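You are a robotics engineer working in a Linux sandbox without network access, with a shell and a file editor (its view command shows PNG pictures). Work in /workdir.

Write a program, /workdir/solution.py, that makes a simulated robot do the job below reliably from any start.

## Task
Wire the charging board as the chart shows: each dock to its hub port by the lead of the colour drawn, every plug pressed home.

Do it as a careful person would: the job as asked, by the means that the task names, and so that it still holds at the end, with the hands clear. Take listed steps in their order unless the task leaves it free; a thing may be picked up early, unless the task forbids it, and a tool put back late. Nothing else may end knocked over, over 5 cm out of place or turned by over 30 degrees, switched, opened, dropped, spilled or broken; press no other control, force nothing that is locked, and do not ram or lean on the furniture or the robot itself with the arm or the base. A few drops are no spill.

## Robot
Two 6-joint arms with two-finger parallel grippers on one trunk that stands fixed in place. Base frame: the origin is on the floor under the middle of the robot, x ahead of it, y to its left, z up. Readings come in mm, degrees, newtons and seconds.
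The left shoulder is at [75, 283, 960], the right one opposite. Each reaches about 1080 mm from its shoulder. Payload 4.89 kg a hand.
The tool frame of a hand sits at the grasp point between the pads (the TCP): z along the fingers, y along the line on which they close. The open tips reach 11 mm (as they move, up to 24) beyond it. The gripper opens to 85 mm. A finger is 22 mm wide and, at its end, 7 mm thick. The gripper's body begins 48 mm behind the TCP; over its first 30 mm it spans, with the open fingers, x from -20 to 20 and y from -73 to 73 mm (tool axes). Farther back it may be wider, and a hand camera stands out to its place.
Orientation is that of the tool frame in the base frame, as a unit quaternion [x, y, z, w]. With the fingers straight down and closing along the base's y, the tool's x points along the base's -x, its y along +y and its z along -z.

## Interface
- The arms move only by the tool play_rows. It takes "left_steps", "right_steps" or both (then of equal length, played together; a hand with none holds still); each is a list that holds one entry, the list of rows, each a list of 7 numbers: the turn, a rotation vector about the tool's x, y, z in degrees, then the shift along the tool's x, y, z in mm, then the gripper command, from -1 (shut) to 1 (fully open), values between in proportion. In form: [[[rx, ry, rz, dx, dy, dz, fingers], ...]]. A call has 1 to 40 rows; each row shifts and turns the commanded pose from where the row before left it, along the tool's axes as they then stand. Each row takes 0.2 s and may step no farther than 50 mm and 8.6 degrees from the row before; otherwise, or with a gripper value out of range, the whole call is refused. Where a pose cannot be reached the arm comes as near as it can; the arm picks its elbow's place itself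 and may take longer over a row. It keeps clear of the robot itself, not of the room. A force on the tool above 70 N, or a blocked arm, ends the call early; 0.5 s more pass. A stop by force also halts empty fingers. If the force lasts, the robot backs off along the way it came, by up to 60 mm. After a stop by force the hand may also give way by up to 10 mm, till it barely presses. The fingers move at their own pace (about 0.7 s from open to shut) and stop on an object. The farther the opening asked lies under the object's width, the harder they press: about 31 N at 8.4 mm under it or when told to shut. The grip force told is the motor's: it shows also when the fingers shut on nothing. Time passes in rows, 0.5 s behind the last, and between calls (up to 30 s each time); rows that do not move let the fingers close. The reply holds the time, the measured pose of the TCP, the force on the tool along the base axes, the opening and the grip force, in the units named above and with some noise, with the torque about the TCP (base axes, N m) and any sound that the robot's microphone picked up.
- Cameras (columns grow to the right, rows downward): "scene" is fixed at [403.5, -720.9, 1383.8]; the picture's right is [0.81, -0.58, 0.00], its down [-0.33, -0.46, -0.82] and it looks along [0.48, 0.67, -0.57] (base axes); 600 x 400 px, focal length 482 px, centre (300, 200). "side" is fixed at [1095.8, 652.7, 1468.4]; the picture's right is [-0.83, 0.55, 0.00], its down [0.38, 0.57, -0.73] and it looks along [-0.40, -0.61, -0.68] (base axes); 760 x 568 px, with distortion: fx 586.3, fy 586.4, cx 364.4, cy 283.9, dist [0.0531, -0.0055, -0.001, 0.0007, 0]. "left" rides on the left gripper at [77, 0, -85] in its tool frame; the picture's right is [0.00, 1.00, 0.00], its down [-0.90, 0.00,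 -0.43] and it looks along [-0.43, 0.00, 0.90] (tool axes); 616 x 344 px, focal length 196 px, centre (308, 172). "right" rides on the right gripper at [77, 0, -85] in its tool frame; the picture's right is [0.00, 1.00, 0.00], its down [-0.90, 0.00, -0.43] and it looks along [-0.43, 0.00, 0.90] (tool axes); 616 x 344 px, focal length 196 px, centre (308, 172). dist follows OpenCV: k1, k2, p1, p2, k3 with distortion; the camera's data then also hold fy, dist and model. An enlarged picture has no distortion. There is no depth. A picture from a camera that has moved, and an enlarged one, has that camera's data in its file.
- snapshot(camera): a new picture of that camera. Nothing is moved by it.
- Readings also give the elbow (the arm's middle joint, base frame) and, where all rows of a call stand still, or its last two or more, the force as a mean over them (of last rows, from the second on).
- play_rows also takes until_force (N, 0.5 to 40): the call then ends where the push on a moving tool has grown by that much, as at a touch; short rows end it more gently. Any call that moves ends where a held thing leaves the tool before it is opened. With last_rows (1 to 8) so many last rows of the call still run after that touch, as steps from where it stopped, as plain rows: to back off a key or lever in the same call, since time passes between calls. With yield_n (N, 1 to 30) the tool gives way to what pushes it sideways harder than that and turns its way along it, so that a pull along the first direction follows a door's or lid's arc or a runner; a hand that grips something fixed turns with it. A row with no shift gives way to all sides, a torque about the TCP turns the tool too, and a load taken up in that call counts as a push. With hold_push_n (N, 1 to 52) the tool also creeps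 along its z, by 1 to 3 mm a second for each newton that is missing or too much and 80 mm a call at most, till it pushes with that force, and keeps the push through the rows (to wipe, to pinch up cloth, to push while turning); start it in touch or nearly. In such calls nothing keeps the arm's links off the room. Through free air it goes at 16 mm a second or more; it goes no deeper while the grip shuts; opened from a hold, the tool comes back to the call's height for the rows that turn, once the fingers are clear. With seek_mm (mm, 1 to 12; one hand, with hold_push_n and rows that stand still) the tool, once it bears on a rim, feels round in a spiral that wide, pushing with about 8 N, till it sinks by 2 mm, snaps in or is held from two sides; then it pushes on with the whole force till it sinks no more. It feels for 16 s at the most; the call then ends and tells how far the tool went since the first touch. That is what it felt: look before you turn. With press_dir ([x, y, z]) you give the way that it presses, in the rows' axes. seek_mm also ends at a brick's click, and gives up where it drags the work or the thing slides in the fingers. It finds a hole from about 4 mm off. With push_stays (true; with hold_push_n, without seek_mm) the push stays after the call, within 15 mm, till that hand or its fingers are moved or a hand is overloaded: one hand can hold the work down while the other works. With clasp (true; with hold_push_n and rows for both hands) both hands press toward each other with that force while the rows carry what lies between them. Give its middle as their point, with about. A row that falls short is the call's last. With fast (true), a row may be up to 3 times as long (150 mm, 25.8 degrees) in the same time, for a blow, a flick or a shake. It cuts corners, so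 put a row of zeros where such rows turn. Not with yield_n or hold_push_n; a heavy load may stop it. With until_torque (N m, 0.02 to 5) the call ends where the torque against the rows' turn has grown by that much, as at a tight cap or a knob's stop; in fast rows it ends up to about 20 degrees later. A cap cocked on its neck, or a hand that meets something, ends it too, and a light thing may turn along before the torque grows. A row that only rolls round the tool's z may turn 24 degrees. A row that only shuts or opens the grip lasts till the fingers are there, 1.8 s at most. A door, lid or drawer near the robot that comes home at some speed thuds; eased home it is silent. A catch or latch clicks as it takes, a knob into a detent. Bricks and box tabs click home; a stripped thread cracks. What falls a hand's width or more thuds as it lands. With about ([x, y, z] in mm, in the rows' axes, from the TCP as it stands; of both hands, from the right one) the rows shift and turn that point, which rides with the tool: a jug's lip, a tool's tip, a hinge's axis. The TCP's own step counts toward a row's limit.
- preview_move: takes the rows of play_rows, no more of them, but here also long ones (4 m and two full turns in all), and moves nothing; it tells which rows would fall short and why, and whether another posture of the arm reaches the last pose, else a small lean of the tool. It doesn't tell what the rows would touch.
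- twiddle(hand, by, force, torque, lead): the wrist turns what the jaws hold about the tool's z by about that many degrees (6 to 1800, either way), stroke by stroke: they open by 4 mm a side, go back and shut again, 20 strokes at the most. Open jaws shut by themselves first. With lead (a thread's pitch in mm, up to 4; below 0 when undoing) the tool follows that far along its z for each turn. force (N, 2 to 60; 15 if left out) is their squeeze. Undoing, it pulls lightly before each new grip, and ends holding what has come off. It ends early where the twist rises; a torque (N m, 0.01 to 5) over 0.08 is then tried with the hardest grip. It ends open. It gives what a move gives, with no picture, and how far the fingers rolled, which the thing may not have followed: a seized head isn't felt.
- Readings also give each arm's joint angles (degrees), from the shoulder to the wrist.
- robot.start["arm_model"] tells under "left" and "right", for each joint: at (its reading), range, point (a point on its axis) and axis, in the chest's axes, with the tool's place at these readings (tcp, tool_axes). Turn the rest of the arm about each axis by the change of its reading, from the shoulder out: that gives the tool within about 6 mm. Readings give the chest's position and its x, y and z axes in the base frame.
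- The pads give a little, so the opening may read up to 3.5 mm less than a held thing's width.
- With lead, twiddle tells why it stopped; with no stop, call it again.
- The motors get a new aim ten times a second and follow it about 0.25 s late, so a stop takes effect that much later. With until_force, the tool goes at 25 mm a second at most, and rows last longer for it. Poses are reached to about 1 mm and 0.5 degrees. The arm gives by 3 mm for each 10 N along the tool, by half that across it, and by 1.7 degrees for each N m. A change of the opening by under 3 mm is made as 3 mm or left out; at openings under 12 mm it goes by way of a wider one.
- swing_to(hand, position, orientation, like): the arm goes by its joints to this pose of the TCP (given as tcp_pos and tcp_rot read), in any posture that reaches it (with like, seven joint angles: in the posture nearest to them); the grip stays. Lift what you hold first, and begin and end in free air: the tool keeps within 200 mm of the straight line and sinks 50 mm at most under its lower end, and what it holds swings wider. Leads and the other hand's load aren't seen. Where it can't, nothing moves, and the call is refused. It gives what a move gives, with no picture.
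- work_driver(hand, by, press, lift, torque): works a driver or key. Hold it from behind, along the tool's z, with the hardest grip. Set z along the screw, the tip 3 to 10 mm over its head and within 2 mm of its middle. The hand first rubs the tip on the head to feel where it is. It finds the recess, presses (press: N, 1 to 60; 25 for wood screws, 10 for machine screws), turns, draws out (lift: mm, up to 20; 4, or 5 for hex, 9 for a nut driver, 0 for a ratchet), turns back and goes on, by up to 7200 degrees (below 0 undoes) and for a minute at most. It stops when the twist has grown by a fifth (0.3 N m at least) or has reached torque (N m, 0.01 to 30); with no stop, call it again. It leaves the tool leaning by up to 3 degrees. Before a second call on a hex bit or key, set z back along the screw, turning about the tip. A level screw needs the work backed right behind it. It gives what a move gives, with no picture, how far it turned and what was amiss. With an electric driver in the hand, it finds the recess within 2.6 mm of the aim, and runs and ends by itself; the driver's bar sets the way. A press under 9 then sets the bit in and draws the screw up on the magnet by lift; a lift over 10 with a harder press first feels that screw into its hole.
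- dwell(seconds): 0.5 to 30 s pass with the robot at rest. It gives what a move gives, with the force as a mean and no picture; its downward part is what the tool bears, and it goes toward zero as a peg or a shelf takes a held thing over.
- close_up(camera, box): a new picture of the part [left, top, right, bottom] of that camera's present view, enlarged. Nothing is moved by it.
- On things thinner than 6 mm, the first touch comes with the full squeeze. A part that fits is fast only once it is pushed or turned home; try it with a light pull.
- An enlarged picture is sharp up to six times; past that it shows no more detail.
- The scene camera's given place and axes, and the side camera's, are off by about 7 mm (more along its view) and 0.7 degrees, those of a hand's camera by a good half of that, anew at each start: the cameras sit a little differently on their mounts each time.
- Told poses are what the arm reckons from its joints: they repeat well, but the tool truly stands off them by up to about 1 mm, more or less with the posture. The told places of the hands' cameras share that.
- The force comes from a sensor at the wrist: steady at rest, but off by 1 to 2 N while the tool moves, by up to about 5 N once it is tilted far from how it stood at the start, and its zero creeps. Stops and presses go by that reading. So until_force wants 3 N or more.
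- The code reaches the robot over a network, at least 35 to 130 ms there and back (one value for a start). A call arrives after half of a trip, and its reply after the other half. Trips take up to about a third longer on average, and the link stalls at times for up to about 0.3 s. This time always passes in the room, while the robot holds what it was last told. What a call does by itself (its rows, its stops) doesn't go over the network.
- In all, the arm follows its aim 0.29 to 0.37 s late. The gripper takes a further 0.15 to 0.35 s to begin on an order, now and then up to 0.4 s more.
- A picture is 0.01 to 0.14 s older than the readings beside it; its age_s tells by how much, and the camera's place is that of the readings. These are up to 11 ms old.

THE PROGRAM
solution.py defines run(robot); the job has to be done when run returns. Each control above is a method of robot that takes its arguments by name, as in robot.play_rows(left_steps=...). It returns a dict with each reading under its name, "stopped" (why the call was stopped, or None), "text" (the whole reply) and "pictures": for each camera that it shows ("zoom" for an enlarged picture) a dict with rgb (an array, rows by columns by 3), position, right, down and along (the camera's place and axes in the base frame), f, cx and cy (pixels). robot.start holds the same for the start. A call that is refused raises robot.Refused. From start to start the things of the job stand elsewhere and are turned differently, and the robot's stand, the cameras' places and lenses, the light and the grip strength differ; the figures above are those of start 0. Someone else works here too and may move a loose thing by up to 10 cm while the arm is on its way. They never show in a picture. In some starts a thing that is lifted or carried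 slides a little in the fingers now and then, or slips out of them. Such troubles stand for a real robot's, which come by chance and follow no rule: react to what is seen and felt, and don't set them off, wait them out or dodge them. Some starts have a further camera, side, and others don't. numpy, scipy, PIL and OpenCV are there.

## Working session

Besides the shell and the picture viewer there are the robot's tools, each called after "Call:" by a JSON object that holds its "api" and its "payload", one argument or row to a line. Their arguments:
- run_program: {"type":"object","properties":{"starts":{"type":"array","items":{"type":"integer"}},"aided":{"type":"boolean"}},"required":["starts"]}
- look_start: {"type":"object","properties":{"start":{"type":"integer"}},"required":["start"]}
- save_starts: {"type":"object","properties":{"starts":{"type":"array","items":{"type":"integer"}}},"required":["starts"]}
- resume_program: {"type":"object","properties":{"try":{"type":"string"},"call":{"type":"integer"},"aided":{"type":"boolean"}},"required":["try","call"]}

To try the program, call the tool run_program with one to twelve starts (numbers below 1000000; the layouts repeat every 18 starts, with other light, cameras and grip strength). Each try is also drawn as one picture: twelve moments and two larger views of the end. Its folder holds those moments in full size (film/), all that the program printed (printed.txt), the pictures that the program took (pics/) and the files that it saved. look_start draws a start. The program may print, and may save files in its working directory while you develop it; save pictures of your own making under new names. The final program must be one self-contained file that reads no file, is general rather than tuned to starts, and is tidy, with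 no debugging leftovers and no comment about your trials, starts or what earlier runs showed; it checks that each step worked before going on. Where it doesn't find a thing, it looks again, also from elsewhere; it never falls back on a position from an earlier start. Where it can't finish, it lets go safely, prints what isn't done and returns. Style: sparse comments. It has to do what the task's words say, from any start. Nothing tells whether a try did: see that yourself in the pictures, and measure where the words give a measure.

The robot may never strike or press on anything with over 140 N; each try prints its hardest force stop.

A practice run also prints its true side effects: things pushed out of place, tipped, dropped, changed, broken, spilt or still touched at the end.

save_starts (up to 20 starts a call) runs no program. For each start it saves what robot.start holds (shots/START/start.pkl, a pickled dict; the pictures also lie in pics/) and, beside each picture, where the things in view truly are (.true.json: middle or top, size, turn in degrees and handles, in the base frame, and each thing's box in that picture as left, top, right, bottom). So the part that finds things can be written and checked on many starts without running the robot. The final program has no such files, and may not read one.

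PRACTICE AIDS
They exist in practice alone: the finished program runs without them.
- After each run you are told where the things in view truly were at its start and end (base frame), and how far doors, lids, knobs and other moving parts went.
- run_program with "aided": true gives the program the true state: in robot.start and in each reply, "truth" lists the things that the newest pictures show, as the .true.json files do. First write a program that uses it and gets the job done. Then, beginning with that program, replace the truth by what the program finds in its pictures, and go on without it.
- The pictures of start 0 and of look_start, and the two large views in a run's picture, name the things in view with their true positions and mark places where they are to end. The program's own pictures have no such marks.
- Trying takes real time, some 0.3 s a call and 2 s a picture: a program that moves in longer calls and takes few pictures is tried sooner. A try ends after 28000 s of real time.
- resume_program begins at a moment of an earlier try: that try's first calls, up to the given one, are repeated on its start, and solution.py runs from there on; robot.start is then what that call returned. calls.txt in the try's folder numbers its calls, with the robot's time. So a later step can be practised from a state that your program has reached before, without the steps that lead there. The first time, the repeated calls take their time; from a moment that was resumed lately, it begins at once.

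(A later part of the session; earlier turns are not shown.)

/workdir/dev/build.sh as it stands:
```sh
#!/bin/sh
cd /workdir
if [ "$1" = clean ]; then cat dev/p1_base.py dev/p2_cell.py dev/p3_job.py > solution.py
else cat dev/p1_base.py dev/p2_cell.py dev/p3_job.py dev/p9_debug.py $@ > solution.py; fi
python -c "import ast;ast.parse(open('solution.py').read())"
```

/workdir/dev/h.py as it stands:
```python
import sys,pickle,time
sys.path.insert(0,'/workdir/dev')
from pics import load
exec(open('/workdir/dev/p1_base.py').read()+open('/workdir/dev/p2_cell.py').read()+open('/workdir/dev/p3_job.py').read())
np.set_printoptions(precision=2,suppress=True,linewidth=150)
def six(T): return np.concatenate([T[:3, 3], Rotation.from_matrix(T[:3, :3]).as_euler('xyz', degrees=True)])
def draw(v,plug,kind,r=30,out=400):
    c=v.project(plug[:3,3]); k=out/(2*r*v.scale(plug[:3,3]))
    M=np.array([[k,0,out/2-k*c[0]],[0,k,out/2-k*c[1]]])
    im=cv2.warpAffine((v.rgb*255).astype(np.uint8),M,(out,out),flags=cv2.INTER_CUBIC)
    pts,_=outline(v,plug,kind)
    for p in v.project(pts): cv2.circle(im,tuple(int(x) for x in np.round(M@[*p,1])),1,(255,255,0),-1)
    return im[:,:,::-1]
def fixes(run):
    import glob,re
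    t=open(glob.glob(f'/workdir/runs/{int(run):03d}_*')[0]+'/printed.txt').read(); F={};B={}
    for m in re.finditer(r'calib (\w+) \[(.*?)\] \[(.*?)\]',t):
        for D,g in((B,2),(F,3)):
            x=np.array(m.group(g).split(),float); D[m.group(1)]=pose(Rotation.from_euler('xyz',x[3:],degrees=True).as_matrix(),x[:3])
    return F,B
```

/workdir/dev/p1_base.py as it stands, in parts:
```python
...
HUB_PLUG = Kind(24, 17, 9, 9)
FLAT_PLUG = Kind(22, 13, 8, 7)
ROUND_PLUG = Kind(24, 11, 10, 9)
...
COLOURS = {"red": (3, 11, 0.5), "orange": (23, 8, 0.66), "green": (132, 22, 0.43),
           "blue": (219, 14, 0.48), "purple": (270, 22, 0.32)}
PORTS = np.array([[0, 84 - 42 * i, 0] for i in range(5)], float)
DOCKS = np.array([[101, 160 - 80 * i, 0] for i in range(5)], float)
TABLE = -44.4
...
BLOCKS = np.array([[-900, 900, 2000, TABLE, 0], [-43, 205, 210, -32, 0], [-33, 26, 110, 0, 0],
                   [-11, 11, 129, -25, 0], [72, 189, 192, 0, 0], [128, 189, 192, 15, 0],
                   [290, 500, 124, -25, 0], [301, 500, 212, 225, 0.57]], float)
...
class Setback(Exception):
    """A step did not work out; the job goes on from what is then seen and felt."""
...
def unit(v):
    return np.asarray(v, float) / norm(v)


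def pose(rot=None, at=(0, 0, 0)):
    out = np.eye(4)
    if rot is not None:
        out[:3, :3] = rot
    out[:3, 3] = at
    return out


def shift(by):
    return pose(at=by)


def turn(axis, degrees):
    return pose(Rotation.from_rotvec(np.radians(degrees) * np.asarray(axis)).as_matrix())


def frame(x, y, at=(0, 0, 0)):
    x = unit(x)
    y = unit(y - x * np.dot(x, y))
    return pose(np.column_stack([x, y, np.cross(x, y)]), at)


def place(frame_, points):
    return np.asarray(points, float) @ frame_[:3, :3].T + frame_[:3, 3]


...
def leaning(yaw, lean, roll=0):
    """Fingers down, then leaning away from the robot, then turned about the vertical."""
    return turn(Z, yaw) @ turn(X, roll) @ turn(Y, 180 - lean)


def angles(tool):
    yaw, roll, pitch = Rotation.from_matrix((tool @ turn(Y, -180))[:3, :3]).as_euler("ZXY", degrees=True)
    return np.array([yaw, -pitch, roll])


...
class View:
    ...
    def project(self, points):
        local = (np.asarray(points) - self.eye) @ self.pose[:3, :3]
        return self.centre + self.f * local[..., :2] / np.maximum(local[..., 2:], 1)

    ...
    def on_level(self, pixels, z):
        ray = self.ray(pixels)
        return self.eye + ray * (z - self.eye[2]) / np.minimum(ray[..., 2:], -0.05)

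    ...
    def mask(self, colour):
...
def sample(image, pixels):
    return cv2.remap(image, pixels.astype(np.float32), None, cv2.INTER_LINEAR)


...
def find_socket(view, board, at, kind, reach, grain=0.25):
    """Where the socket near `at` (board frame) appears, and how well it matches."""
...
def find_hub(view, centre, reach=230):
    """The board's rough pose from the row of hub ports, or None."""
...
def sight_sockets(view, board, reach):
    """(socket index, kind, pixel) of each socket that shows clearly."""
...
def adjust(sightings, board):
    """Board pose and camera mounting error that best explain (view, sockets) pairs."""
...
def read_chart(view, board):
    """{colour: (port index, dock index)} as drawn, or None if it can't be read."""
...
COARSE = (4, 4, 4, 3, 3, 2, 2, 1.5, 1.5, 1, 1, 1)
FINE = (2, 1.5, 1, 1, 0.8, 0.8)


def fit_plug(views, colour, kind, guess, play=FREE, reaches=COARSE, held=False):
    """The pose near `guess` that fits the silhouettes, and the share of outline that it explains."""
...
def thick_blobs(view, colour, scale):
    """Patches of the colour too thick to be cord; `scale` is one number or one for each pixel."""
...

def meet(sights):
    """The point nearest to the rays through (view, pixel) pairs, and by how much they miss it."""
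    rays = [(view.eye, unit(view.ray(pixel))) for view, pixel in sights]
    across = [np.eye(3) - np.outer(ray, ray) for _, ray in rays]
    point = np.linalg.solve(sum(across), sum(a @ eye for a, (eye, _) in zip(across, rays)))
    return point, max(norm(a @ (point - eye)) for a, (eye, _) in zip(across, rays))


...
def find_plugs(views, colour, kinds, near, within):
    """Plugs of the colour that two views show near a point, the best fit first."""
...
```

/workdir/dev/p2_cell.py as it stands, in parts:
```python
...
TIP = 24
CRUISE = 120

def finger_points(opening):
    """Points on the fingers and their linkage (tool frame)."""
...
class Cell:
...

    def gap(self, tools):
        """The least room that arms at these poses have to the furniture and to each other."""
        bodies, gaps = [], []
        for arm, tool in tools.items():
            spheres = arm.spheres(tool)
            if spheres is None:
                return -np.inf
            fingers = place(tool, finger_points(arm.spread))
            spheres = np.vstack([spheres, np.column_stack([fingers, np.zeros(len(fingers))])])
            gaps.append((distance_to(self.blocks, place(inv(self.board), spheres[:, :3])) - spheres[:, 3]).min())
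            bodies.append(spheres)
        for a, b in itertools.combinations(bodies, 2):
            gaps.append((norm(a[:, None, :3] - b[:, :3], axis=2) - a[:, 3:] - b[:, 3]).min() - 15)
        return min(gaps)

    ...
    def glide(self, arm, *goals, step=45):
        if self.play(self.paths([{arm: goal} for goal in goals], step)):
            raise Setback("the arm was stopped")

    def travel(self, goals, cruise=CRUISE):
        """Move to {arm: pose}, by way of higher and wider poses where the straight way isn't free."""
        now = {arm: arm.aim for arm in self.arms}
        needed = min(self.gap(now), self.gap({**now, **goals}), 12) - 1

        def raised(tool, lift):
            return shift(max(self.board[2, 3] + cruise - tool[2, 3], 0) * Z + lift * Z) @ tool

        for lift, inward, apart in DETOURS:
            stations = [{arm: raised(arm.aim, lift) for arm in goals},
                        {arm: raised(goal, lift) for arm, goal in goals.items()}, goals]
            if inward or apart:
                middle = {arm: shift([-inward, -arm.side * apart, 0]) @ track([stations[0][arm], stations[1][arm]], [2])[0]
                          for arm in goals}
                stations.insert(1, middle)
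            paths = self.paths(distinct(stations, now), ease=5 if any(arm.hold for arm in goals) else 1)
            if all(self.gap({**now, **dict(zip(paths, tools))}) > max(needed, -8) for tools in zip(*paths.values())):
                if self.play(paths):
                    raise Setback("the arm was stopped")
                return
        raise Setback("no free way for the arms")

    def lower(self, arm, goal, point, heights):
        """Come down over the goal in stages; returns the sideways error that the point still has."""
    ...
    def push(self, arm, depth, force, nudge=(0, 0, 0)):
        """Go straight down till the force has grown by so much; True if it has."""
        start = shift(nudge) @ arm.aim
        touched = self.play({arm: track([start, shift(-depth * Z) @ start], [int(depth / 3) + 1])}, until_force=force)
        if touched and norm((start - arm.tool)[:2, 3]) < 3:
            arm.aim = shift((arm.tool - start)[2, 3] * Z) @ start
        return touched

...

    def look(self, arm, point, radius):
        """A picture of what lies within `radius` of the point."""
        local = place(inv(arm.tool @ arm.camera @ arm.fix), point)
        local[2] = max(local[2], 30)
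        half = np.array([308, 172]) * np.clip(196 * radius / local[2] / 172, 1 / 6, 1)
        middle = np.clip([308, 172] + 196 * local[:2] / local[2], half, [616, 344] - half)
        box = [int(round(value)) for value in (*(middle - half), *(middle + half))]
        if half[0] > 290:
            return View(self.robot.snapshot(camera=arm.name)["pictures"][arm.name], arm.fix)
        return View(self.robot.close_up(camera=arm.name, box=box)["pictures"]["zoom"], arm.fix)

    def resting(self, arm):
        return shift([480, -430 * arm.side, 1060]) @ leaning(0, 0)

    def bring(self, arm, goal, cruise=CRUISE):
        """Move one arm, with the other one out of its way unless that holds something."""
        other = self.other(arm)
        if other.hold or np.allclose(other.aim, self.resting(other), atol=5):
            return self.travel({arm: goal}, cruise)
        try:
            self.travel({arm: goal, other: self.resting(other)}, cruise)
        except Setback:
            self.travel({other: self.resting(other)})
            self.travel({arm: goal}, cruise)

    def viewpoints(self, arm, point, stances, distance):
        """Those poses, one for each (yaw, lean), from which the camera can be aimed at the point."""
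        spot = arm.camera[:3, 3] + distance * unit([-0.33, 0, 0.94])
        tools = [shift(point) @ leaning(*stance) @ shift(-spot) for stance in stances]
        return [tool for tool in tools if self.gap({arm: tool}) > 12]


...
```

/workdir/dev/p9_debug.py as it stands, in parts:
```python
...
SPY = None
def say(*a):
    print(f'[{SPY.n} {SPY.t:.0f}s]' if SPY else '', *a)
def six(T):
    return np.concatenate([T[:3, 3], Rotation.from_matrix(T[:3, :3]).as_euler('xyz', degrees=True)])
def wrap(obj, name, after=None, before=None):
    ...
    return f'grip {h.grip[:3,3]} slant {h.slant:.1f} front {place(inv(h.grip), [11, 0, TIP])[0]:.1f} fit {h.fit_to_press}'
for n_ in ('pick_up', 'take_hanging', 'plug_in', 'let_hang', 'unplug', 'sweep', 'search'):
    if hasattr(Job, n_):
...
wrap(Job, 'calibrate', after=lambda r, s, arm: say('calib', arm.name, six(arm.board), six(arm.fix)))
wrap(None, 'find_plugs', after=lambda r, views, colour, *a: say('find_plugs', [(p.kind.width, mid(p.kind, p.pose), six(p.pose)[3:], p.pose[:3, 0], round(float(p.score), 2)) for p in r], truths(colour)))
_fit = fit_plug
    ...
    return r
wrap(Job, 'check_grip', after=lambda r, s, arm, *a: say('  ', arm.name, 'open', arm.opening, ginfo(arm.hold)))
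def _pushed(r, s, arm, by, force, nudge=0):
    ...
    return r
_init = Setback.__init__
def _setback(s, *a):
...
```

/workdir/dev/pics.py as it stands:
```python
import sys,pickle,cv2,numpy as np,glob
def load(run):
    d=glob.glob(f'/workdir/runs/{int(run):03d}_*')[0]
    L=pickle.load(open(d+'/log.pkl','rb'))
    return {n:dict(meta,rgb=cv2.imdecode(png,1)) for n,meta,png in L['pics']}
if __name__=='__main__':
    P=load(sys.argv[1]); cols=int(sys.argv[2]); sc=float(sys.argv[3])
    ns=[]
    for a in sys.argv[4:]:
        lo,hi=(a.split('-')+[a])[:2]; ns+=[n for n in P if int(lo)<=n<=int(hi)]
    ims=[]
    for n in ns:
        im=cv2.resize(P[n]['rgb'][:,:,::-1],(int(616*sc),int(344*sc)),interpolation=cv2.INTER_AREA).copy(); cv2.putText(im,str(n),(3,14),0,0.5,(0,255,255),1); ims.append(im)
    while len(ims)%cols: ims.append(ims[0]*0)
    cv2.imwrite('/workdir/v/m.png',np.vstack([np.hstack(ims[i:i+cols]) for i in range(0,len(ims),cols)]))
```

View /workdir/v/m.png

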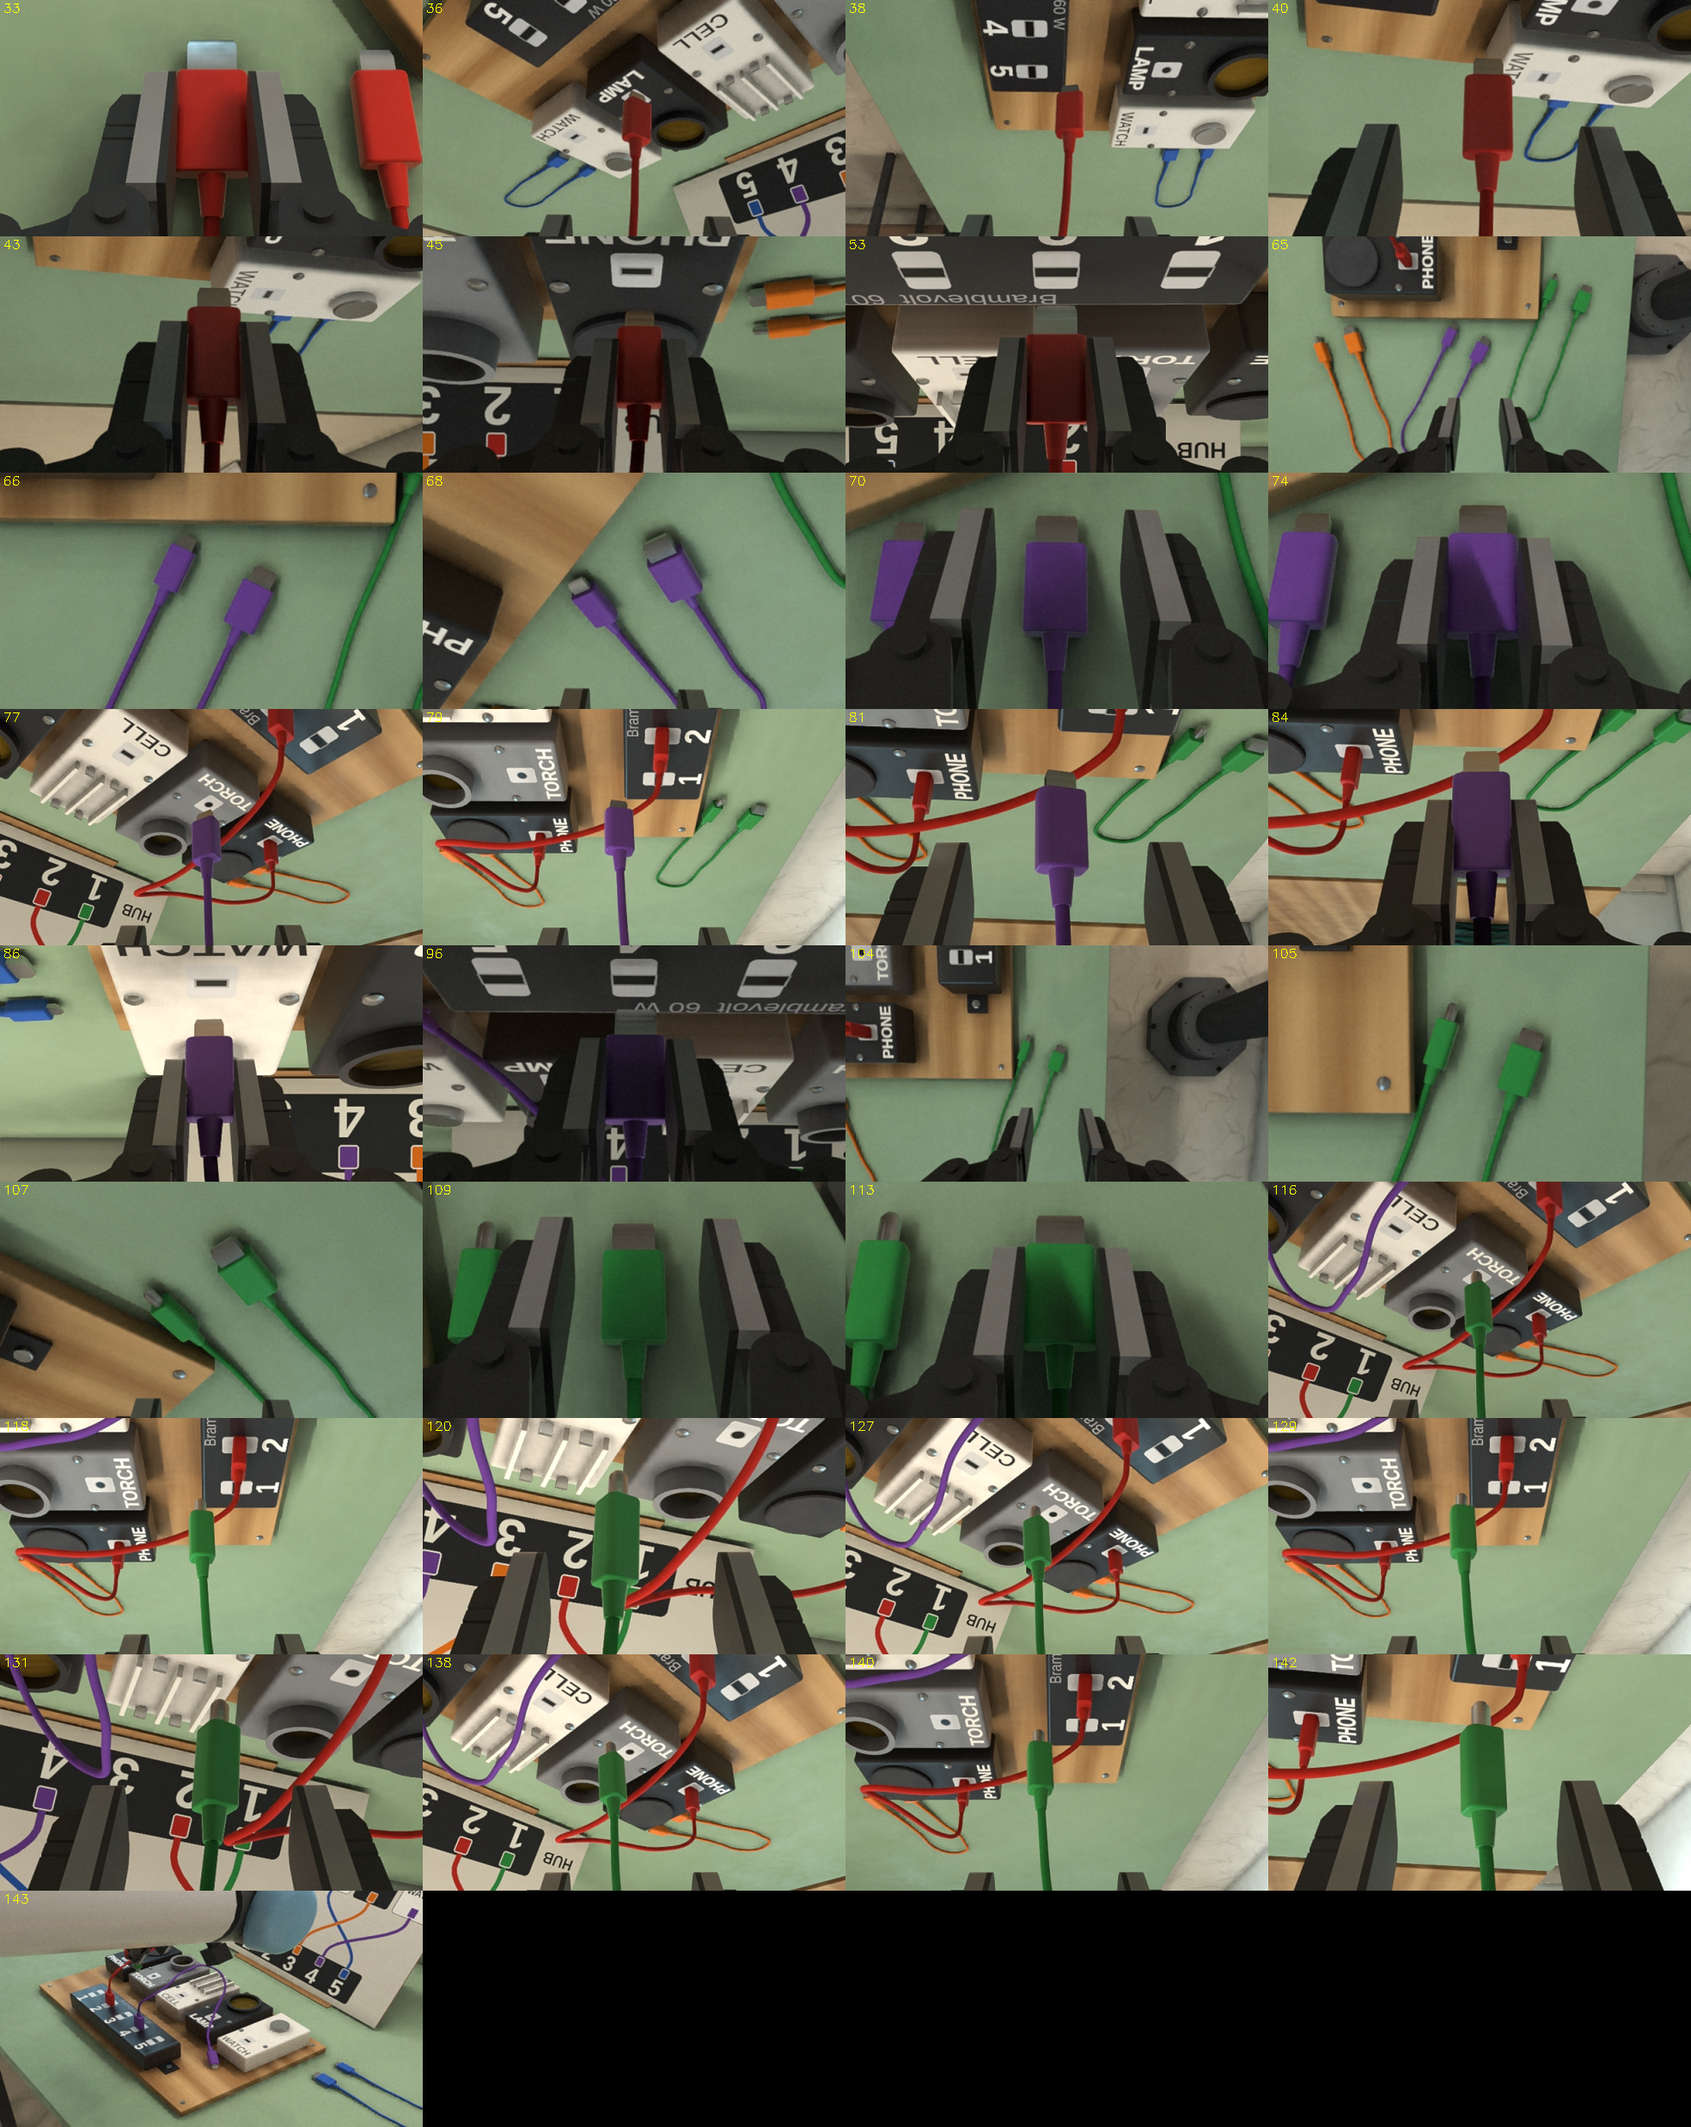

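```bash
cd /workdir; cat > dev/p3_job.py <<'E'


# ---------------------------------------------------------------- the job

SLANT = 35
HANG = np.array([20, 0, 145])  # where a hanging plug is offered (board frame)
DROOP = (65, 307)  # how far behind and below the held plug the other one hangs
PROBES = ((0, 0), (0, 0), (1.5, 0), (-1.5, 0), (3, 0), (-3, 0), (0.7, 1.3), (-0.7, -1.3), (-0.7, 1.3), (0.7, -1.3))

# how far a plug may be from where it is reckoned (plug frame: three shifts, three turns)
LYING = (2, 2, 0.3, 1, 1, 5)
HANGING = (0.3, 4, 4, 6, 3, 4)
PICKED = (2, 0.3, 0.15, 0.5, 2, 0.7)
LEVELLED = (0.15, 0.3, 3, 0.5, 4, 0.7)
SLID = (1, 0.3, 1.5, 0.5, 5, 0.7)
STANDING = (4, 0.7, 0.2, 3, 2, 2)

LOOSE, STARTED, HOME = "loose", "started", "home"


class End:
    def __init__(self, kind, socket):
        self.kind, self.socket, self.state = kind, socket, LOOSE


class Lead:
    def __init__(self, colour, hub, dock):
        self.colour, self.hub, self.dock = colour, hub, dock
        self.ends = (hub, dock)
        self.spot = None
        self.under = set()
        self.setbacks = 0

    @property
    def done(self):
        return all(end.state == HOME for end in self.ends)

    def end_with(self, kind):
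        return self.hub if kind == HUB_PLUG else self.dock


class Hold:
    """A plug in the fingers; `kind.width` is what lies between them, `grip` its pose in the tool frame."""

    def __init__(self, lead, end, kind, grip):
        self.lead, self.end, self.kind, self.grip = lead, end, kind, grip
        self.doubtful = False

    @property
    def tip(self):
        return place(self.grip, (self.kind.length / 2 + self.kind.metal) * X)

    @property
    def slant(self):
        return np.degrees(np.arctan2(self.grip[0, 0], self.grip[2, 0]))

    @property
    def fit_to_press(self):
        front = place(inv(self.grip), [11, 0, TIP])[0]
        rear = place(self.grip, [5 - self.kind.length / 2, 0, 0])
        return (not self.doubtful and (self.kind == self.end.kind or self.end.kind == ROUND_PLUG)
                and 20 < self.slant < (53 if self.end.kind == HUB_PLUG else 44)
                and front < self.kind.length / 2 - 0.5 and rear[2] < TIP + 1 and abs(rear[0]) < 12)


def grasp(kind, slant, lying=False):
    """The tool's pose in the plug frame, with the fingers just behind the front of the body."""
    sin, cos = np.sin(np.radians(slant)), np.cos(np.radians(slant))
    height = 11 * abs(cos) - kind.thick / 2 if lying else 3 - 11 * cos
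    edge = np.array([kind.length / 2 - (2.7 if lying else 4) - 11 * sin, 0, height])
    return frame([sin, 0, cos], -Y, edge - TIP * np.array([cos, 0, -sin]))


def rolls(seen):
    """The four ways to call a plug's sides width and thickness."""
    edgewise = seen.kind._replace(width=seen.kind.thick, thick=seen.kind.width)
    return [(kind, seen.pose @ turn(X, roll))
            for kind, roll in ((seen.kind, 0), (seen.kind, 180), (edgewise, 90), (edgewise, 270))]


def straightened(plug, share):
    """The pose turned part of the way toward hanging straight down."""
    return frame((1 - share) * plug[:3, 0] - share * Z, plug[:3, 1], plug[:3, 3])


def unrolled(plug):
    return frame(plug[:3, 0], np.cross(Z, plug[:3, 0]), plug[:3, 3])


def seat(arm, end):
    """The pose of a plug that is home, as the arm reckons it."""
    return arm.board @ shift(end.socket + end.kind.length / 2 * Z) @ frame(-Z, -Y)


class Job(Cell):
    def __init__(self, robot):
        super().__init__(robot)
        self.dock_kinds = {}
        self.leads = []

    # ------------------------------------------------------------ board and chart

    def find_board(self):
        for arm in self.arms:
            board = find_hub(View(self.robot.start["pictures"][arm.name]), self.board[:3, 3])
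            if board is not None:
                return board
        for x, y, arm in itertools.product((620, 740, 500), (0, 150), self.arms):
            self.bring(arm, shift([x, -y * arm.side, 1060]) @ leaning(0, 0))
            board = find_hub(self.look(arm, np.array([x, 0, 785]), 400), np.array([x, -y * arm.side, 785]))
            if board is not None:
                return board
        raise Setback("the board is not in sight")

    def calibrate(self, arm):
        """Find the board as this arm reckons it, and how its camera really sits."""
        board, views = self.board, []
        for yaw, lean in ((0, 35), (0, -5), (-80 * arm.side, -40), (60 * arm.side, 25)):
            middle = place(board, [45, -25 * arm.side, 0])
            for tool in self.viewpoints(arm, middle, [(yaw, lean), (yaw / 2, lean)], 240)[:1]:
                self.bring(arm, tool)
                views.append(self.look(arm, middle, 135))
                if arm.board is None:
                    board = find_hub(views[0], board[:3, 3], 80)
                    if board is None:
                        raise Setback("the hub is not in sight")
                for reach in (12, 4):
                    sightings = [(view, sight_sockets(view, board, reach)) for view in views]
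                    if sum(len(found) for _, found in sightings) < 4:
                        raise Setback("the sockets are not in sight")
                    board, arm.fix, error = adjust(sightings, board)
                arm.board = board
        if error > 0.3:
            raise Setback("the pictures of the board disagree")
        self.board, self.blocks = board, BLOCKS
        for _, found in sightings:
            for index, kind, _ in found:
                self.dock_kinds.setdefault(index - len(PORTS), []).append(kind)

    def study_chart(self, arm):
        for x, y, z, lean in ((0, 0, 215, 65), (60, 40, 200, 60), (-60, -40, 240, 60)):
            self.bring(arm, self.board @ shift([x, y, z]) @ leaning(0, lean))
            chart = read_chart(self.look(arm, place(self.board, [380, 0, 90]), 220), arm.board)
            if chart:
                for colour, (port, dock) in chart.items():
                    kind = max((FLAT_PLUG, ROUND_PLUG), key=self.dock_kinds.get(dock, []).count)
                    self.leads.append(Lead(colour, End(HUB_PLUG, PORTS[port]), End(kind, DOCKS[dock])))
                    print(f"chart: {colour} from dock {dock + 1} to port {port + 1}")
                return

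    def prepare(self):
        self.board = self.find_board()
        for arm in self.arms:
            self.calibrate(arm)
            if not self.leads:
                self.study_chart(arm)
        if not self.leads:
            raise Setback("the chart can't be read")

    # ------------------------------------------------------------ finding leads

    def spots(self, view, colour):
        """Where plugs of the colour seem to lie on the table, judged from one picture."""
        level = self.board[2, 3] + TABLE + 4
        pixels = np.moveaxis(np.indices(view.size[::-1])[::-1], 0, -1)
        scale = view.f / ((view.on_level(pixels, level) - view.eye) @ view.pose[:3, 2])
        points = [view.on_level(blob.pixel, level) for blob in thick_blobs(view, colour, scale)]
        local = [place(inv(self.board), point) for point in points]
        return [point for point, (x, y, _) in zip(points, local)
                if -200 < x < (300 if abs(y) < 230 else 420) and abs(y) < 620]

    def nearer(self, point):
        return self.arms[int(point[1] > 0.5 * self.board[1, 3])]

    def overhead(self, point, distance):
        arm = self.nearer(point)
        stances = [(-90 * arm.side, -20), (-60 * arm.side, -10), (-30 * arm.side, 0), (0, 0), (0, 20)]
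        tools = self.viewpoints(arm, point, stances, distance)
        if not tools:
            raise Setback("can't look at that place")
        self.bring(arm, tools[0])
        return arm

    def survey(self):
        """Note where the leads lie beside the board, and which lies under which."""
        for side in (1, -1):
            point = place(self.board, [70, 290 * side, TABLE])
            arm = self.overhead(point, 330)
            view = self.look(arm, point, 190)
            for lead in self.leads:
                spots = [spot for spot in self.spots(view, lead.colour) if self.nearer(spot) is arm]
                if spots:
                    lead.spot = spots[0]
                    lead.under = lying_over(view, lead.colour, view.scale(point))

    def search(self, lead):
        """Look for the lead where it was last seen, then everywhere."""
        places = [place(self.board, [x, y, TABLE])
                  for x, y in itertools.product((-40, 170), (-280, 280, 0, -450, 450))]
        if lead.spot is not None:
            places = [lead.spot] + sorted(places, key=lambda point: norm(point - lead.spot))
        for point in places:
            try:
                arm = self.overhead(point, 260)
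            except Setback:
                continue
            spots = sorted(self.spots(self.look(arm, point, 150), lead.colour), key=lambda spot: norm(spot - point))
            if spots:
                first = spots[lead.setbacks % len(spots)]
                lead.spot = np.mean([spot for spot in spots if norm(spot - first) < 70], axis=0)
                return self.overhead(lead.spot, 240) if norm(lead.spot - point) > 70 else arm
        lead.spot = None
        raise Setback(f"the {lead.colour} lead is not in sight")

    # ------------------------------------------------------------ taking plugs

    def lying_grasps(self, arm, lead, seen, top):
        """(cost, end, kind, plug pose, grasp, opening) for each way to take a lying plug."""
        kind, plug = max(rolls(seen), key=lambda option: option[1][2, 2])
        plug, end = unrolled(plug), lead.end_with(seen.kind)
        clutter = sum(top.mask(colour) for colour in COLOURS)
        for slant, skew, extra in itertools.product((35, 42, 50, 62, 76, 90, 110), (0, -8, 8), (12, 6)):
            offset = turn(Z, skew) @ grasp(kind, slant, lying=True)
            opening = kind.width + extra + abs(skew) / 4
            gaps = [self.gap({arm: shift(up * Z) @ plug @ offset}, opening) for up in (3, 30, 110)]
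            if min(gaps) > 0.7:
                points = place(plug @ offset, finger_points(opening))
                low = points[points[:, 2] < plug[2, 3] + 3]
                crowded = sample(clutter, top.project(low)[None]).mean()
                good = Hold(lead, end, kind, inv(offset)).fit_to_press
                cost = (abs(slant - SLANT) / 10 + abs(skew) / 4 + (12 - extra) / 4 + 10 * (not good) + 60 * crowded
                        + 3 * (end is lead.dock) + 3 * max(2.5 - gaps[0], 0) + 40 * max(0.75 - seen.score, 0))
                yield cost, end, kind, plug, offset, opening

    def pick_up(self, lead):
        arm = self.search(lead)
        top = self.look(arm, lead.spot, 60)
        stances = [(-35 * arm.side, 25), (0, 25), (35 * arm.side, 22), (-90 * arm.side, -58), (0, 42)]
        plugs = []
        for tool in self.viewpoints(arm, lead.spot, stances, 210):
            if unit((tool @ arm.camera)[:3, 3] - lead.spot) @ unit(top.eye - lead.spot) < 0.9:
                self.bring(arm, tool)
                views = [top, self.look(arm, lead.spot, 55)]
                plugs = find_plugs(views, lead.colour, [end.kind for end in lead.ends], lead.spot, 90)
                if plugs:
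                    break
        options = sorted((option for seen in plugs for option in self.lying_grasps(arm, lead, seen, top)),
                         key=lambda option: option[0])
        if not options:
            raise Setback(f"no way to take the {lead.colour} lead")
        _, end, kind, plug, offset, arm.spread = options[0]
        self.bring(arm, shift(25 * Z) @ plug @ offset)
        plug = unrolled(self.confirm(arm, lead, kind, plug, LYING))
        goal = plug @ offset
        touched = self.push(arm, 16.5, 4, self.lower(arm, goal, TIP * Z, [14]))
        above = (arm.tool - goal)[2, 3]
        if above > kind.thick / 2:
            self.glide(arm, shift(30 * Z) @ arm.aim)
            raise Setback("the fingers have met something")
        if touched and abs(above) < 2.5:
            plug = shift(above * Z) @ plug
        self.close_on(arm, lead, end, kind, plug, PICKED)

    def confirm(self, arm, lead, kind, plug, play):
        """A last look, from just before the grasp."""
        view = self.look(arm, plug[:3, 3], 32)
        plug, score = fit_plug([view], lead.colour, kind, plug, play, WIDE)
        if score < 0.45:
            raise Setback(f"the {lead.colour} plug is not where it was")
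        return plug

    def close_on(self, arm, lead, end, kind, plug, play):
        opening = arm.spread
        self.grip(arm, 0)
        if abs(arm.opening - kind.width) > 2.2:
            measured = arm.opening
            self.grip(arm, max(opening, measured + 6))
            self.glide(arm, arm.aim @ shift(-40 * Z))
            raise Setback(f"the fingers have closed to {measured} mm, not on the {lead.colour} plug")
        grip = inv(arm.tool) @ plug
        arm.hold = Hold(lead, end, kind, frame(grip[:3, 0] * [1, 0, 1], -Y, grip[:3, 3] * [1, 0, 1]))
        self.check_grip(arm, play)

    def check_grip(self, arm, play, view=None):
        hold = arm.hold
        plug = arm.tool @ hold.grip
        view = view or self.look(arm, plug[:3, 3], 28)
        plug, score = fit_plug([view], hold.lead.colour, hold.kind, plug, play, WIDE, held=True)
        if score > 0.4:
            hold.grip = inv(arm.tool) @ plug
        else:
            hold.doubtful = True

    def hang_pose(self, arm):
        """The held plug level and high over the board, pointing at the other arm."""
        plug = shift(HANG + [0, DROOP[0] * arm.side, DROOP[1]]) @ frame(arm.side * Y, -arm.side * X)
        return self.board @ plug @ turn(Y, np.clip(arm.hold.slant, 35, 90) - arm.hold.slant) @ inv(arm.hold.grip)

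    def take_hanging(self, holder):
        lead, taker = holder.hold.lead, self.other(holder)
        end = lead.ends[holder.hold.end is lead.hub]
        top, near = self.hang_pose(holder), place(self.board, HANG)
        lead.spot = place(self.board, [*HANG[:2], TABLE])
        taker.spread = end.kind.width + 26
        yaws = ((43, 110), (20, 87), (60, -7))[lead.setbacks % 3]
        first, second = (self.viewpoints(taker, near, [(yaw * taker.side, lean) for lean in (54, 44, 34)], 200)[0]
                         for yaw in yaws)
        self.travel({holder: top, taker: first}, {holder: 360, taker: CRUISE})
        self.wait(3.5)
        views = [self.look(taker, near, 50)]
        self.travel({taker: second})
        views.append(self.look(taker, near, 50))
        plugs = find_plugs(views, lead.colour, [end.kind], near, 100)
        if not plugs:
            raise Setback(f"the loose {lead.colour} plug is not in sight")
        options = []
        for (kind, plug), upright in itertools.product(rolls(plugs[0]), (0, 0.5, 1)):
            goal = straightened(plug, upright) @ grasp(kind, SLANT)
            if (kind == end.kind or end.kind == ROUND_PLUG) and self.gap({holder: holder.aim, taker: goal}) > 10:
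                options.append((abs(angles(goal)[0] - 65 * taker.side) + 60 * upright, kind, plug, upright))
        if not options:
            raise Setback(f"the loose {lead.colour} plug hangs the wrong way round")
        _, kind, plug, upright = min(options, key=lambda option: option[0])
        offset = grasp(kind, SLANT)
        self.travel({taker: straightened(plug, upright) @ shift([-20, 0, 25]) @ offset})
        plug = self.confirm(taker, lead, kind, plug, HANGING)
        self.glide(taker, straightened(plug, upright) @ offset, step=12)
        self.close_on(taker, lead, end, kind, plug, LEVELLED)

    def take_standing(self, arm, lead, end):
        """Grip a plug that stands in its socket."""
        arm.spread = end.kind.width + 13
        offset = grasp(end.kind, SLANT)
        self.approach(arm, end, seat(arm, end) @ offset @ shift(-35 * Z))
        plug, score = fit_plug([self.look(arm, seat(arm, end)[:3, 3], 32)], lead.colour, end.kind, seat(arm, end),
                               STANDING, WIDE)
        if score < 0.3:
            end.state = LOOSE
            raise Setback(f"the {lead.colour} plug is not in its socket")
        plug = shift(np.clip((plug - seat(arm, end))[2, 3], 0, end.kind.metal) * Z) @ seat(arm, end)
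        self.glide(arm, plug @ offset, step=12)
        self.close_on(arm, lead, end, end.kind, plug, SLID)

    def let_go(self, arm):
        width, arm.hold = arm.hold.kind.width, None
        self.grip(arm, width + 13)
        self.glide(arm, arm.aim @ shift(-90 * Z), step=30)

    def let_hang(self, arm):
        """Give up a poor grip so that the plug hangs from the other hand."""
        keeper = self.other(arm)
        low = shift(place(self.board, HANG + 25 * Z)) @ leaning(60 * arm.side, 35) @ shift(-arm.hold.grip[:3, 3])
        self.travel({keeper: self.hang_pose(keeper), arm: low})
        self.let_go(arm)

    def lay_down(self, arm):
        lead = arm.hold.lead
        if all(end.state == LOOSE for end in lead.ends):
            stance = leaning(-90 * arm.side, 0)
            self.travel({arm: self.board @ shift([90, -430 * arm.side, 330]) @ stance}, {arm: 360})
            self.glide(arm, self.board @ shift([90, -290 * arm.side, TABLE + 55]) @ stance, step=25)
            lead.spot = place(self.board, [90, -290 * arm.side, TABLE])
        self.let_go(arm)

    # ------------------------------------------------------------ plugging

    def approach(self, arm, end, goal):
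        """Go to a socket; the other hand keeps clear, but near enough if it holds the same lead."""
        other = self.other(arm)
        if not other.hold:
            return self.bring(arm, goal)
        aside = shift(place(self.board, end.socket + [-30, -215 * other.side, 125]))
        self.travel({arm: goal, other: aside @ leaning(20 * other.side, 35) @ shift(-other.hold.grip[:3, 3])})

    def plug_in(self, arm):
        hold = arm.hold
        end, home = hold.end, seat(arm, hold.end)
        self.approach(arm, end, shift((end.kind.metal + 14) * Z) @ home @ inv(hold.grip))
        view = self.look(arm, place(arm.board, end.socket + 28 * Z), 34)
        self.check_grip(arm, SLID, view)
        spot, score = find_socket(view, arm.board, end.socket, end.kind, 3, 0.15)
        if score > 0.9:
            home = shift((spot - end.socket) * [0.6, 1, 0]) @ home
        for count, probe in enumerate(PROBES):
            if not hold.fit_to_press:
                break
            touch = shift([*probe, end.kind.metal]) @ home @ inv(hold.grip)
            self.push(arm, 22, 11, 0.7 * self.lower(arm, touch, hold.tip, [9, 4]))
            height = place(inv(arm.board) @ arm.tool, hold.tip)[2]
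            if (count == 0 or height < -1.8) and self.press_home(arm):
                return self.let_go(arm)
            if count == 0 or height < -1.8:
                # the tip stands on the rim, which tells how far it reaches
                hold.grip = hold.grip @ shift(place(inv(arm.board) @ arm.tool, hold.tip)[2] * X)
                self.check_grip(arm, LEVELLED)
        hold.doubtful = True
        self.glide(arm, shift(30 * Z) @ arm.aim)
        raise Setback(f"the {hold.lead.colour} plug needs a new grip")

    def press_home(self, arm):
        """Press the held plug on; True if it then stands in its socket."""
        hold, start = arm.hold, arm.tool[2, 3]
        for force in (22, 28, 34):
            before = arm.tool[2, 3]
            self.push(arm, 24, force, (arm.tool - arm.aim)[:3, 3] * [1, 1, 0])
            if "snap" in self.heard:
                hold.end.state = HOME
                return True
            if before - arm.tool[2, 3] < 0.8:
                break
        if start - arm.tool[2, 3] > 1.5 or hold.end.state == STARTED:
            view = self.look(arm, seat(arm, hold.end)[:3, 3], 30)
            hold.end.state = self.state_in(view, arm, hold.lead, hold.end) or LOOSE
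        return hold.end.state != LOOSE

    @staticmethod
    def state_in(view, arm, lead, end):
        """How the picture shows the plug at its socket; None if it doesn't show it."""
        home = seat(arm, end)
        plug, score = fit_plug([view], lead.colour, end.kind, home, STANDING, WIDE, held=bool(arm.hold))
        if score < 0.45:
            return None
        proud = (plug - home)[2, 3]
        return HOME if proud < 1 else STARTED if proud < end.kind.metal - 2.5 else LOOSE

    def free_arm(self, end):
        arm = self.nearer(place(self.board, end.socket))
        return self.other(arm) if arm.hold else arm

    def press_again(self, lead, end):
        arm = self.free_arm(end)
        self.take_standing(arm, lead, end)
        if self.press_home(arm):
            self.let_go(arm)
        if end.state != HOME:
            raise Setback(f"the {lead.colour} plug is not home")

    def unplug(self, lead, end):
        """Take a plug out again, so that the other end of its lead can be taken hanging."""
        arm = self.free_arm(end)
        self.take_standing(arm, lead, end)
        end.state = LOOSE
        self.glide(arm, shift(18 * Z) @ arm.aim, step=5)
        self.check_grip(arm, (4, *SLID[1:]))

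    def step(self, lead):
        holders = [arm for arm in self.arms if arm.hold]
        poor = [arm for arm in holders if not arm.hold.fit_to_press]
        started = [end for end in lead.ends if end.state == STARTED]
        home = [end for end in lead.ends if end.state == HOME]
        if len(holders) == 2 and poor:
            self.let_hang(poor[0])
        elif len(holders) == 2:
            self.plug_in(next(arm for arm in holders if arm.hold.end is lead.dock))
        elif started:
            self.press_again(lead, started[0])
        elif home and holders and not poor:
            self.plug_in(holders[0])
        elif home:
            self.unplug(lead, home[0])
        elif holders:
            self.take_hanging(holders[0])
        else:
            self.pick_up(lead)

    def wire(self, lead):
        limit = lead.setbacks + 7
        for _ in range(25):
            if lead.done or lead.setbacks >= limit:
                break
            try:
                self.step(lead)
            except Setback as setback:
                print(setback)
                lead.setbacks += 1
        self.empty_hands()

    def empty_hands(self):
        for arm in self.arms:
            try:
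                if arm.hold:
                    self.let_hang(arm) if self.other(arm).hold else self.lay_down(arm)
            except Setback:
                arm.hold = None
                self.grip(arm, 40)

    def inspect(self):
        """Look at every plug that should be home, from elsewhere if it doesn't show."""
        unsure = [(lead, end) for lead in self.leads for end in lead.ends if end.state != LOOSE]
        for yaw, lean, distance in ((0, 35, 230), (25, 30, 190), (-25, 38, 190), (0, 20, 170)):
            seen_from_here = []
            for _, target in list(unsure):
                if target in seen_from_here:
                    continue
                group = [(lead, end) for lead, end in unsure if end not in seen_from_here
                         and end.socket[0] == target.socket[0] and norm(end.socket - target.socket) < 100]
                seen_from_here += [end for _, end in group]
                point = place(self.board, np.mean([end.socket for _, end in group], axis=0) + 15 * Z)
                arm = self.nearer(point)
                for tool in self.viewpoints(arm, point, [(yaw, lean)], distance):
                    self.bring(arm, tool)
                    view = self.look(arm, point, 62 if len(group) > 1 else 35)
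                    for lead, end in group:
                        state = self.state_in(view, arm, lead, end)
                        if state:
                            end.state = HOME if state == HOME else STARTED
                            unsure.remove((lead, end))
        for _, end in unsure:
            end.state = STARTED

    def work(self):
        self.prepare()
        self.survey()
        for _ in range(4):
            waiting = [lead for lead in self.leads if not lead.done]
            while waiting:
                colours = {lead.colour for lead in waiting}
                lead = min(waiting, key=lambda lead: (len(lead.under & colours), ORDER.index(lead.colour)))
                waiting.remove(lead)
                self.wire(lead)
            self.inspect()
            if all(lead.done for lead in self.leads):
                break
        self.travel({arm: self.resting(arm) for arm in self.arms})


ORDER = ("red", "purple", "green", "blue", "orange")


def run(robot):
    Job(robot).work()
E
python - <<'E'
s=open('/workdir/dev/p1_base.py').read()
s=s.replace("FINE = (2, 1.5, 1, 1, 0.8, 0.8)","FINE = (2, 1.5, 1, 1, 0.8, 0.8)\nWIDE = (7, 7, 5, *COARSE, 0.8, 0.8)")
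s=s.replace('''def meet(sights):''','''def lying_over(view, colour, scale):
    """The colours that cut this one's lead into pieces."""
    count, labels, stats, _ = cv2.connectedComponentsWithStats(view.mask(colour).astype(np.uint8))
    disc = cv2.getStructuringElement(cv2.MORPH_ELLIPSE, (2 * int(6 * scale) + 1,) * 2)
    reached = sum(cv2.dilate((labels == label).astype(np.uint8), disc)
                  for label in range(1, count) if stats[label, 4] > 12 * scale ** 2)
    return {other for other in COLOURS if other != colour and (view.mask(other) * (reached > 1)).sum() > 6 * scale ** 2}


def meet(sights):''')
open('/workdir/dev/p1_base.py','w').write(s)
s=open('/workdir/dev/p2_cell.py').read()
s=s.replace("CRUISE = 120","CRUISE = 150")
s=s.replace("def gap(self, tools):","def gap(self, tools, opening=None):").replace("finger_points(arm.spread))","finger_points(opening or arm.spread))")
s=s.replace('''    def travel(self, goals, cruise=CRUISE):''','''    def travel(self, goals, cruise=None):''')
s=s.replace('''        def raised(tool, lift):
            return shift(max(self.board[2, 3] + cruise - tool[2, 3], 0) * Z + lift * Z) @ tool
''','''        def raised(arm, tool, lift):
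            ends = place(inv(self.board), [arm.aim[:3, 3], goals[arm][:3, 3]])
            if cruise:
                level = cruise[arm]
            elif norm(ends[0, :2] - ends[1, :2]) < 25:
                level = -np.inf
            else:
                level = CRUISE if ends[:, 1].min() < 240 and ends[:, 1].max() > -240 else 60
            return shift(max(self.board[2, 3] + level - tool[2, 3], 0) * Z + lift * Z) @ tool
''')
s=s.replace("raised(arm.aim, lift)","raised(arm, arm.aim, lift)").replace("raised(goal, lift)","raised(arm, goal, lift)")
s=s.replace("def bring(self, arm, goal, cruise=CRUISE):","def bring(self, arm, goal):").replace("}, cruise)","})")
s=s.replace('''    def look(self''','''    def wait(self, seconds):
        self.robot.dwell(seconds=seconds)

    def look(self''')
open('/workdir/dev/p2_cell.py','w').write(s)
s=open('/workdir/dev/p9_debug.py').read()
s=s.replace("'unplug', 'sweep', 'search'","'unplug', 'press_again', 'lay_down'")
s=s.replace("_init = Setback","""wrap(Job, 'survey', after=lambda r, s: say('survey', [(l.colour, l.spot, l.under) for l in s.leads]))
wrap(Job, 'inspect', before=lambda s: say('== inspect'), after=lambda r, s: say('inspected', [(l.colour, l.hub.state, l.dock.state) for l in s.leads]))
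_init = Setback""")
s=s.replace("six(p.pose)[3:], p.pose[:3, 0],","round(np.degrees(np.arctan2(p.pose[1, 1], p.pose[0, 1]))), p.pose[2, :2],")
s=s.replace("'open', arm.opening,","'open', arm.opening, SPY.last[arm.name + '_gripper_force'],")
open('/workdir/dev/p9_debug.py','w').write(s)
E
dev/build.sh; python - <<'E'
exec(open('/workdir/dev/h.py').read())
class R: pass
r=R(); r.start=pickle.load(open('/workdir/shots/0/start.pkl','rb'))
for bx,by in ((765,-10),(710,-108),(710,45),(563,-105),(605,90),(660,93)):
    j=Job(r); j.blocks=BLOCKS; j.board=shift([bx,by,784.4])
    for a in j.arms: a.board=j.board; a.spread=40
    for arm in j.arms:
        o=j.other(arm); out=[]
        for sl in (35,90):
            arm.hold=Hold(None,End(HUB_PLUG,PORTS[0]),HUB_PLUG,inv(grasp(HUB_PLUG,sl,True)))
            top=j.hang_pose(arm); near=place(j.board,HANG)
            out.append([[round(max(j.gap({arm:top,o:t}),-99)) for t in j.viewpoints(o,near,[(yaw*o.side,l) for l in (54,44,34)],200)][:2] for yaw in (43,110,20,87,60,-7)])
        print(bx,by,arm.name,out)
E
```

```text
765 -10 right [[[119, 89], [115, 82], [131, 100], [117, 86], [115, 84], [146, 109]], [[-99, -99], [-99, -99], [-99, -99], [-99, -99], [-99, -99], [-99, -99]]]
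765 -10 left [[[120, 90], [116, 79], [132, 101], [119, 88], [116, 85], [147, 110]], [[-99, -99], [-99, -99], [-99, -99], [-99, -99], [-99, -99], [-99, -99]]]
710 -108 right [[[119, 89], [115, 84], [131, 100], [117, 86], [115, 84], [146, 109]], [[-99, -99], [-99, -99], [-99, -99], [-99, -99], [-99, -99], [-99, -99]]]
710 -108 left [[[120, 90], [107, 66], [132, 101], [119, 88], [116, 85], [147, 110]], [[-99, -99], [-99, -99], [-99, -99], [-99, -99], [-99, -99], [-99, -99]]]
710 45 right [[[119, 89], [115, 74], [131, 100], [117, 86], [115, 84], [146, 109]], [[-99, -99], [-99, -99], [-99, -99], [-99, -99], [-99, -99], [-99, -99]]]
710 45 left [[[120, 90], [116, 85], [132, 101], [119, 88], [116, 85], [147, 110]], [[-99, -99], [-99, -99], [-99, -99], [-99, -99], [-99, -99], [-99, -99]]]
563 -105 right [[[119, 89], [115, 84], [131, 100], [117, 86], [115, 84], [141, 109]], [[117, 88], [110, 81], [131, 99], [112, 83], [111, 82], [106, 111]]]
563 -105 left [[[120, 90], [104, 65], [132, 101], [119, 88], [116, 85], [147, 110]], [[-99, -99], [-99, -99], [-99, -99], [-99, -99], [-99, -99], [-99, -99]]]
605 90 right [[[119, 89], [108, 67], [131, 100], [117, 86], [115, 84], [146, 109]], [[-99, -99], [-99, -99], [-99, -99], [-99, -99], [-99, -99], [-99, -99]]]
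605 90 left [[[120, 90], [116, 85], [132, 101], [119, 88], [116, 85], [147, 110]], [[118, 89], [111, 82], [132, 100], [113, 84], [112, 83], [97, 103]]]
660 93 right [[[119, 89], [108, 67], [131, 100], [117, 86], [115, 84], [146, 109]], [[-99, -99], [-99, -99], [-99, -99], [-99, -99], [-99, -99], [-99, -99]]]
660 93 left [[[120, 90], [116, 85], [132, 101], [119, 88], [116, 85], [147, 110]], [[-99, -99], [-99, -99], [-99, -99], [-99, -99], [-99, -99], [-99, -99]]]
```

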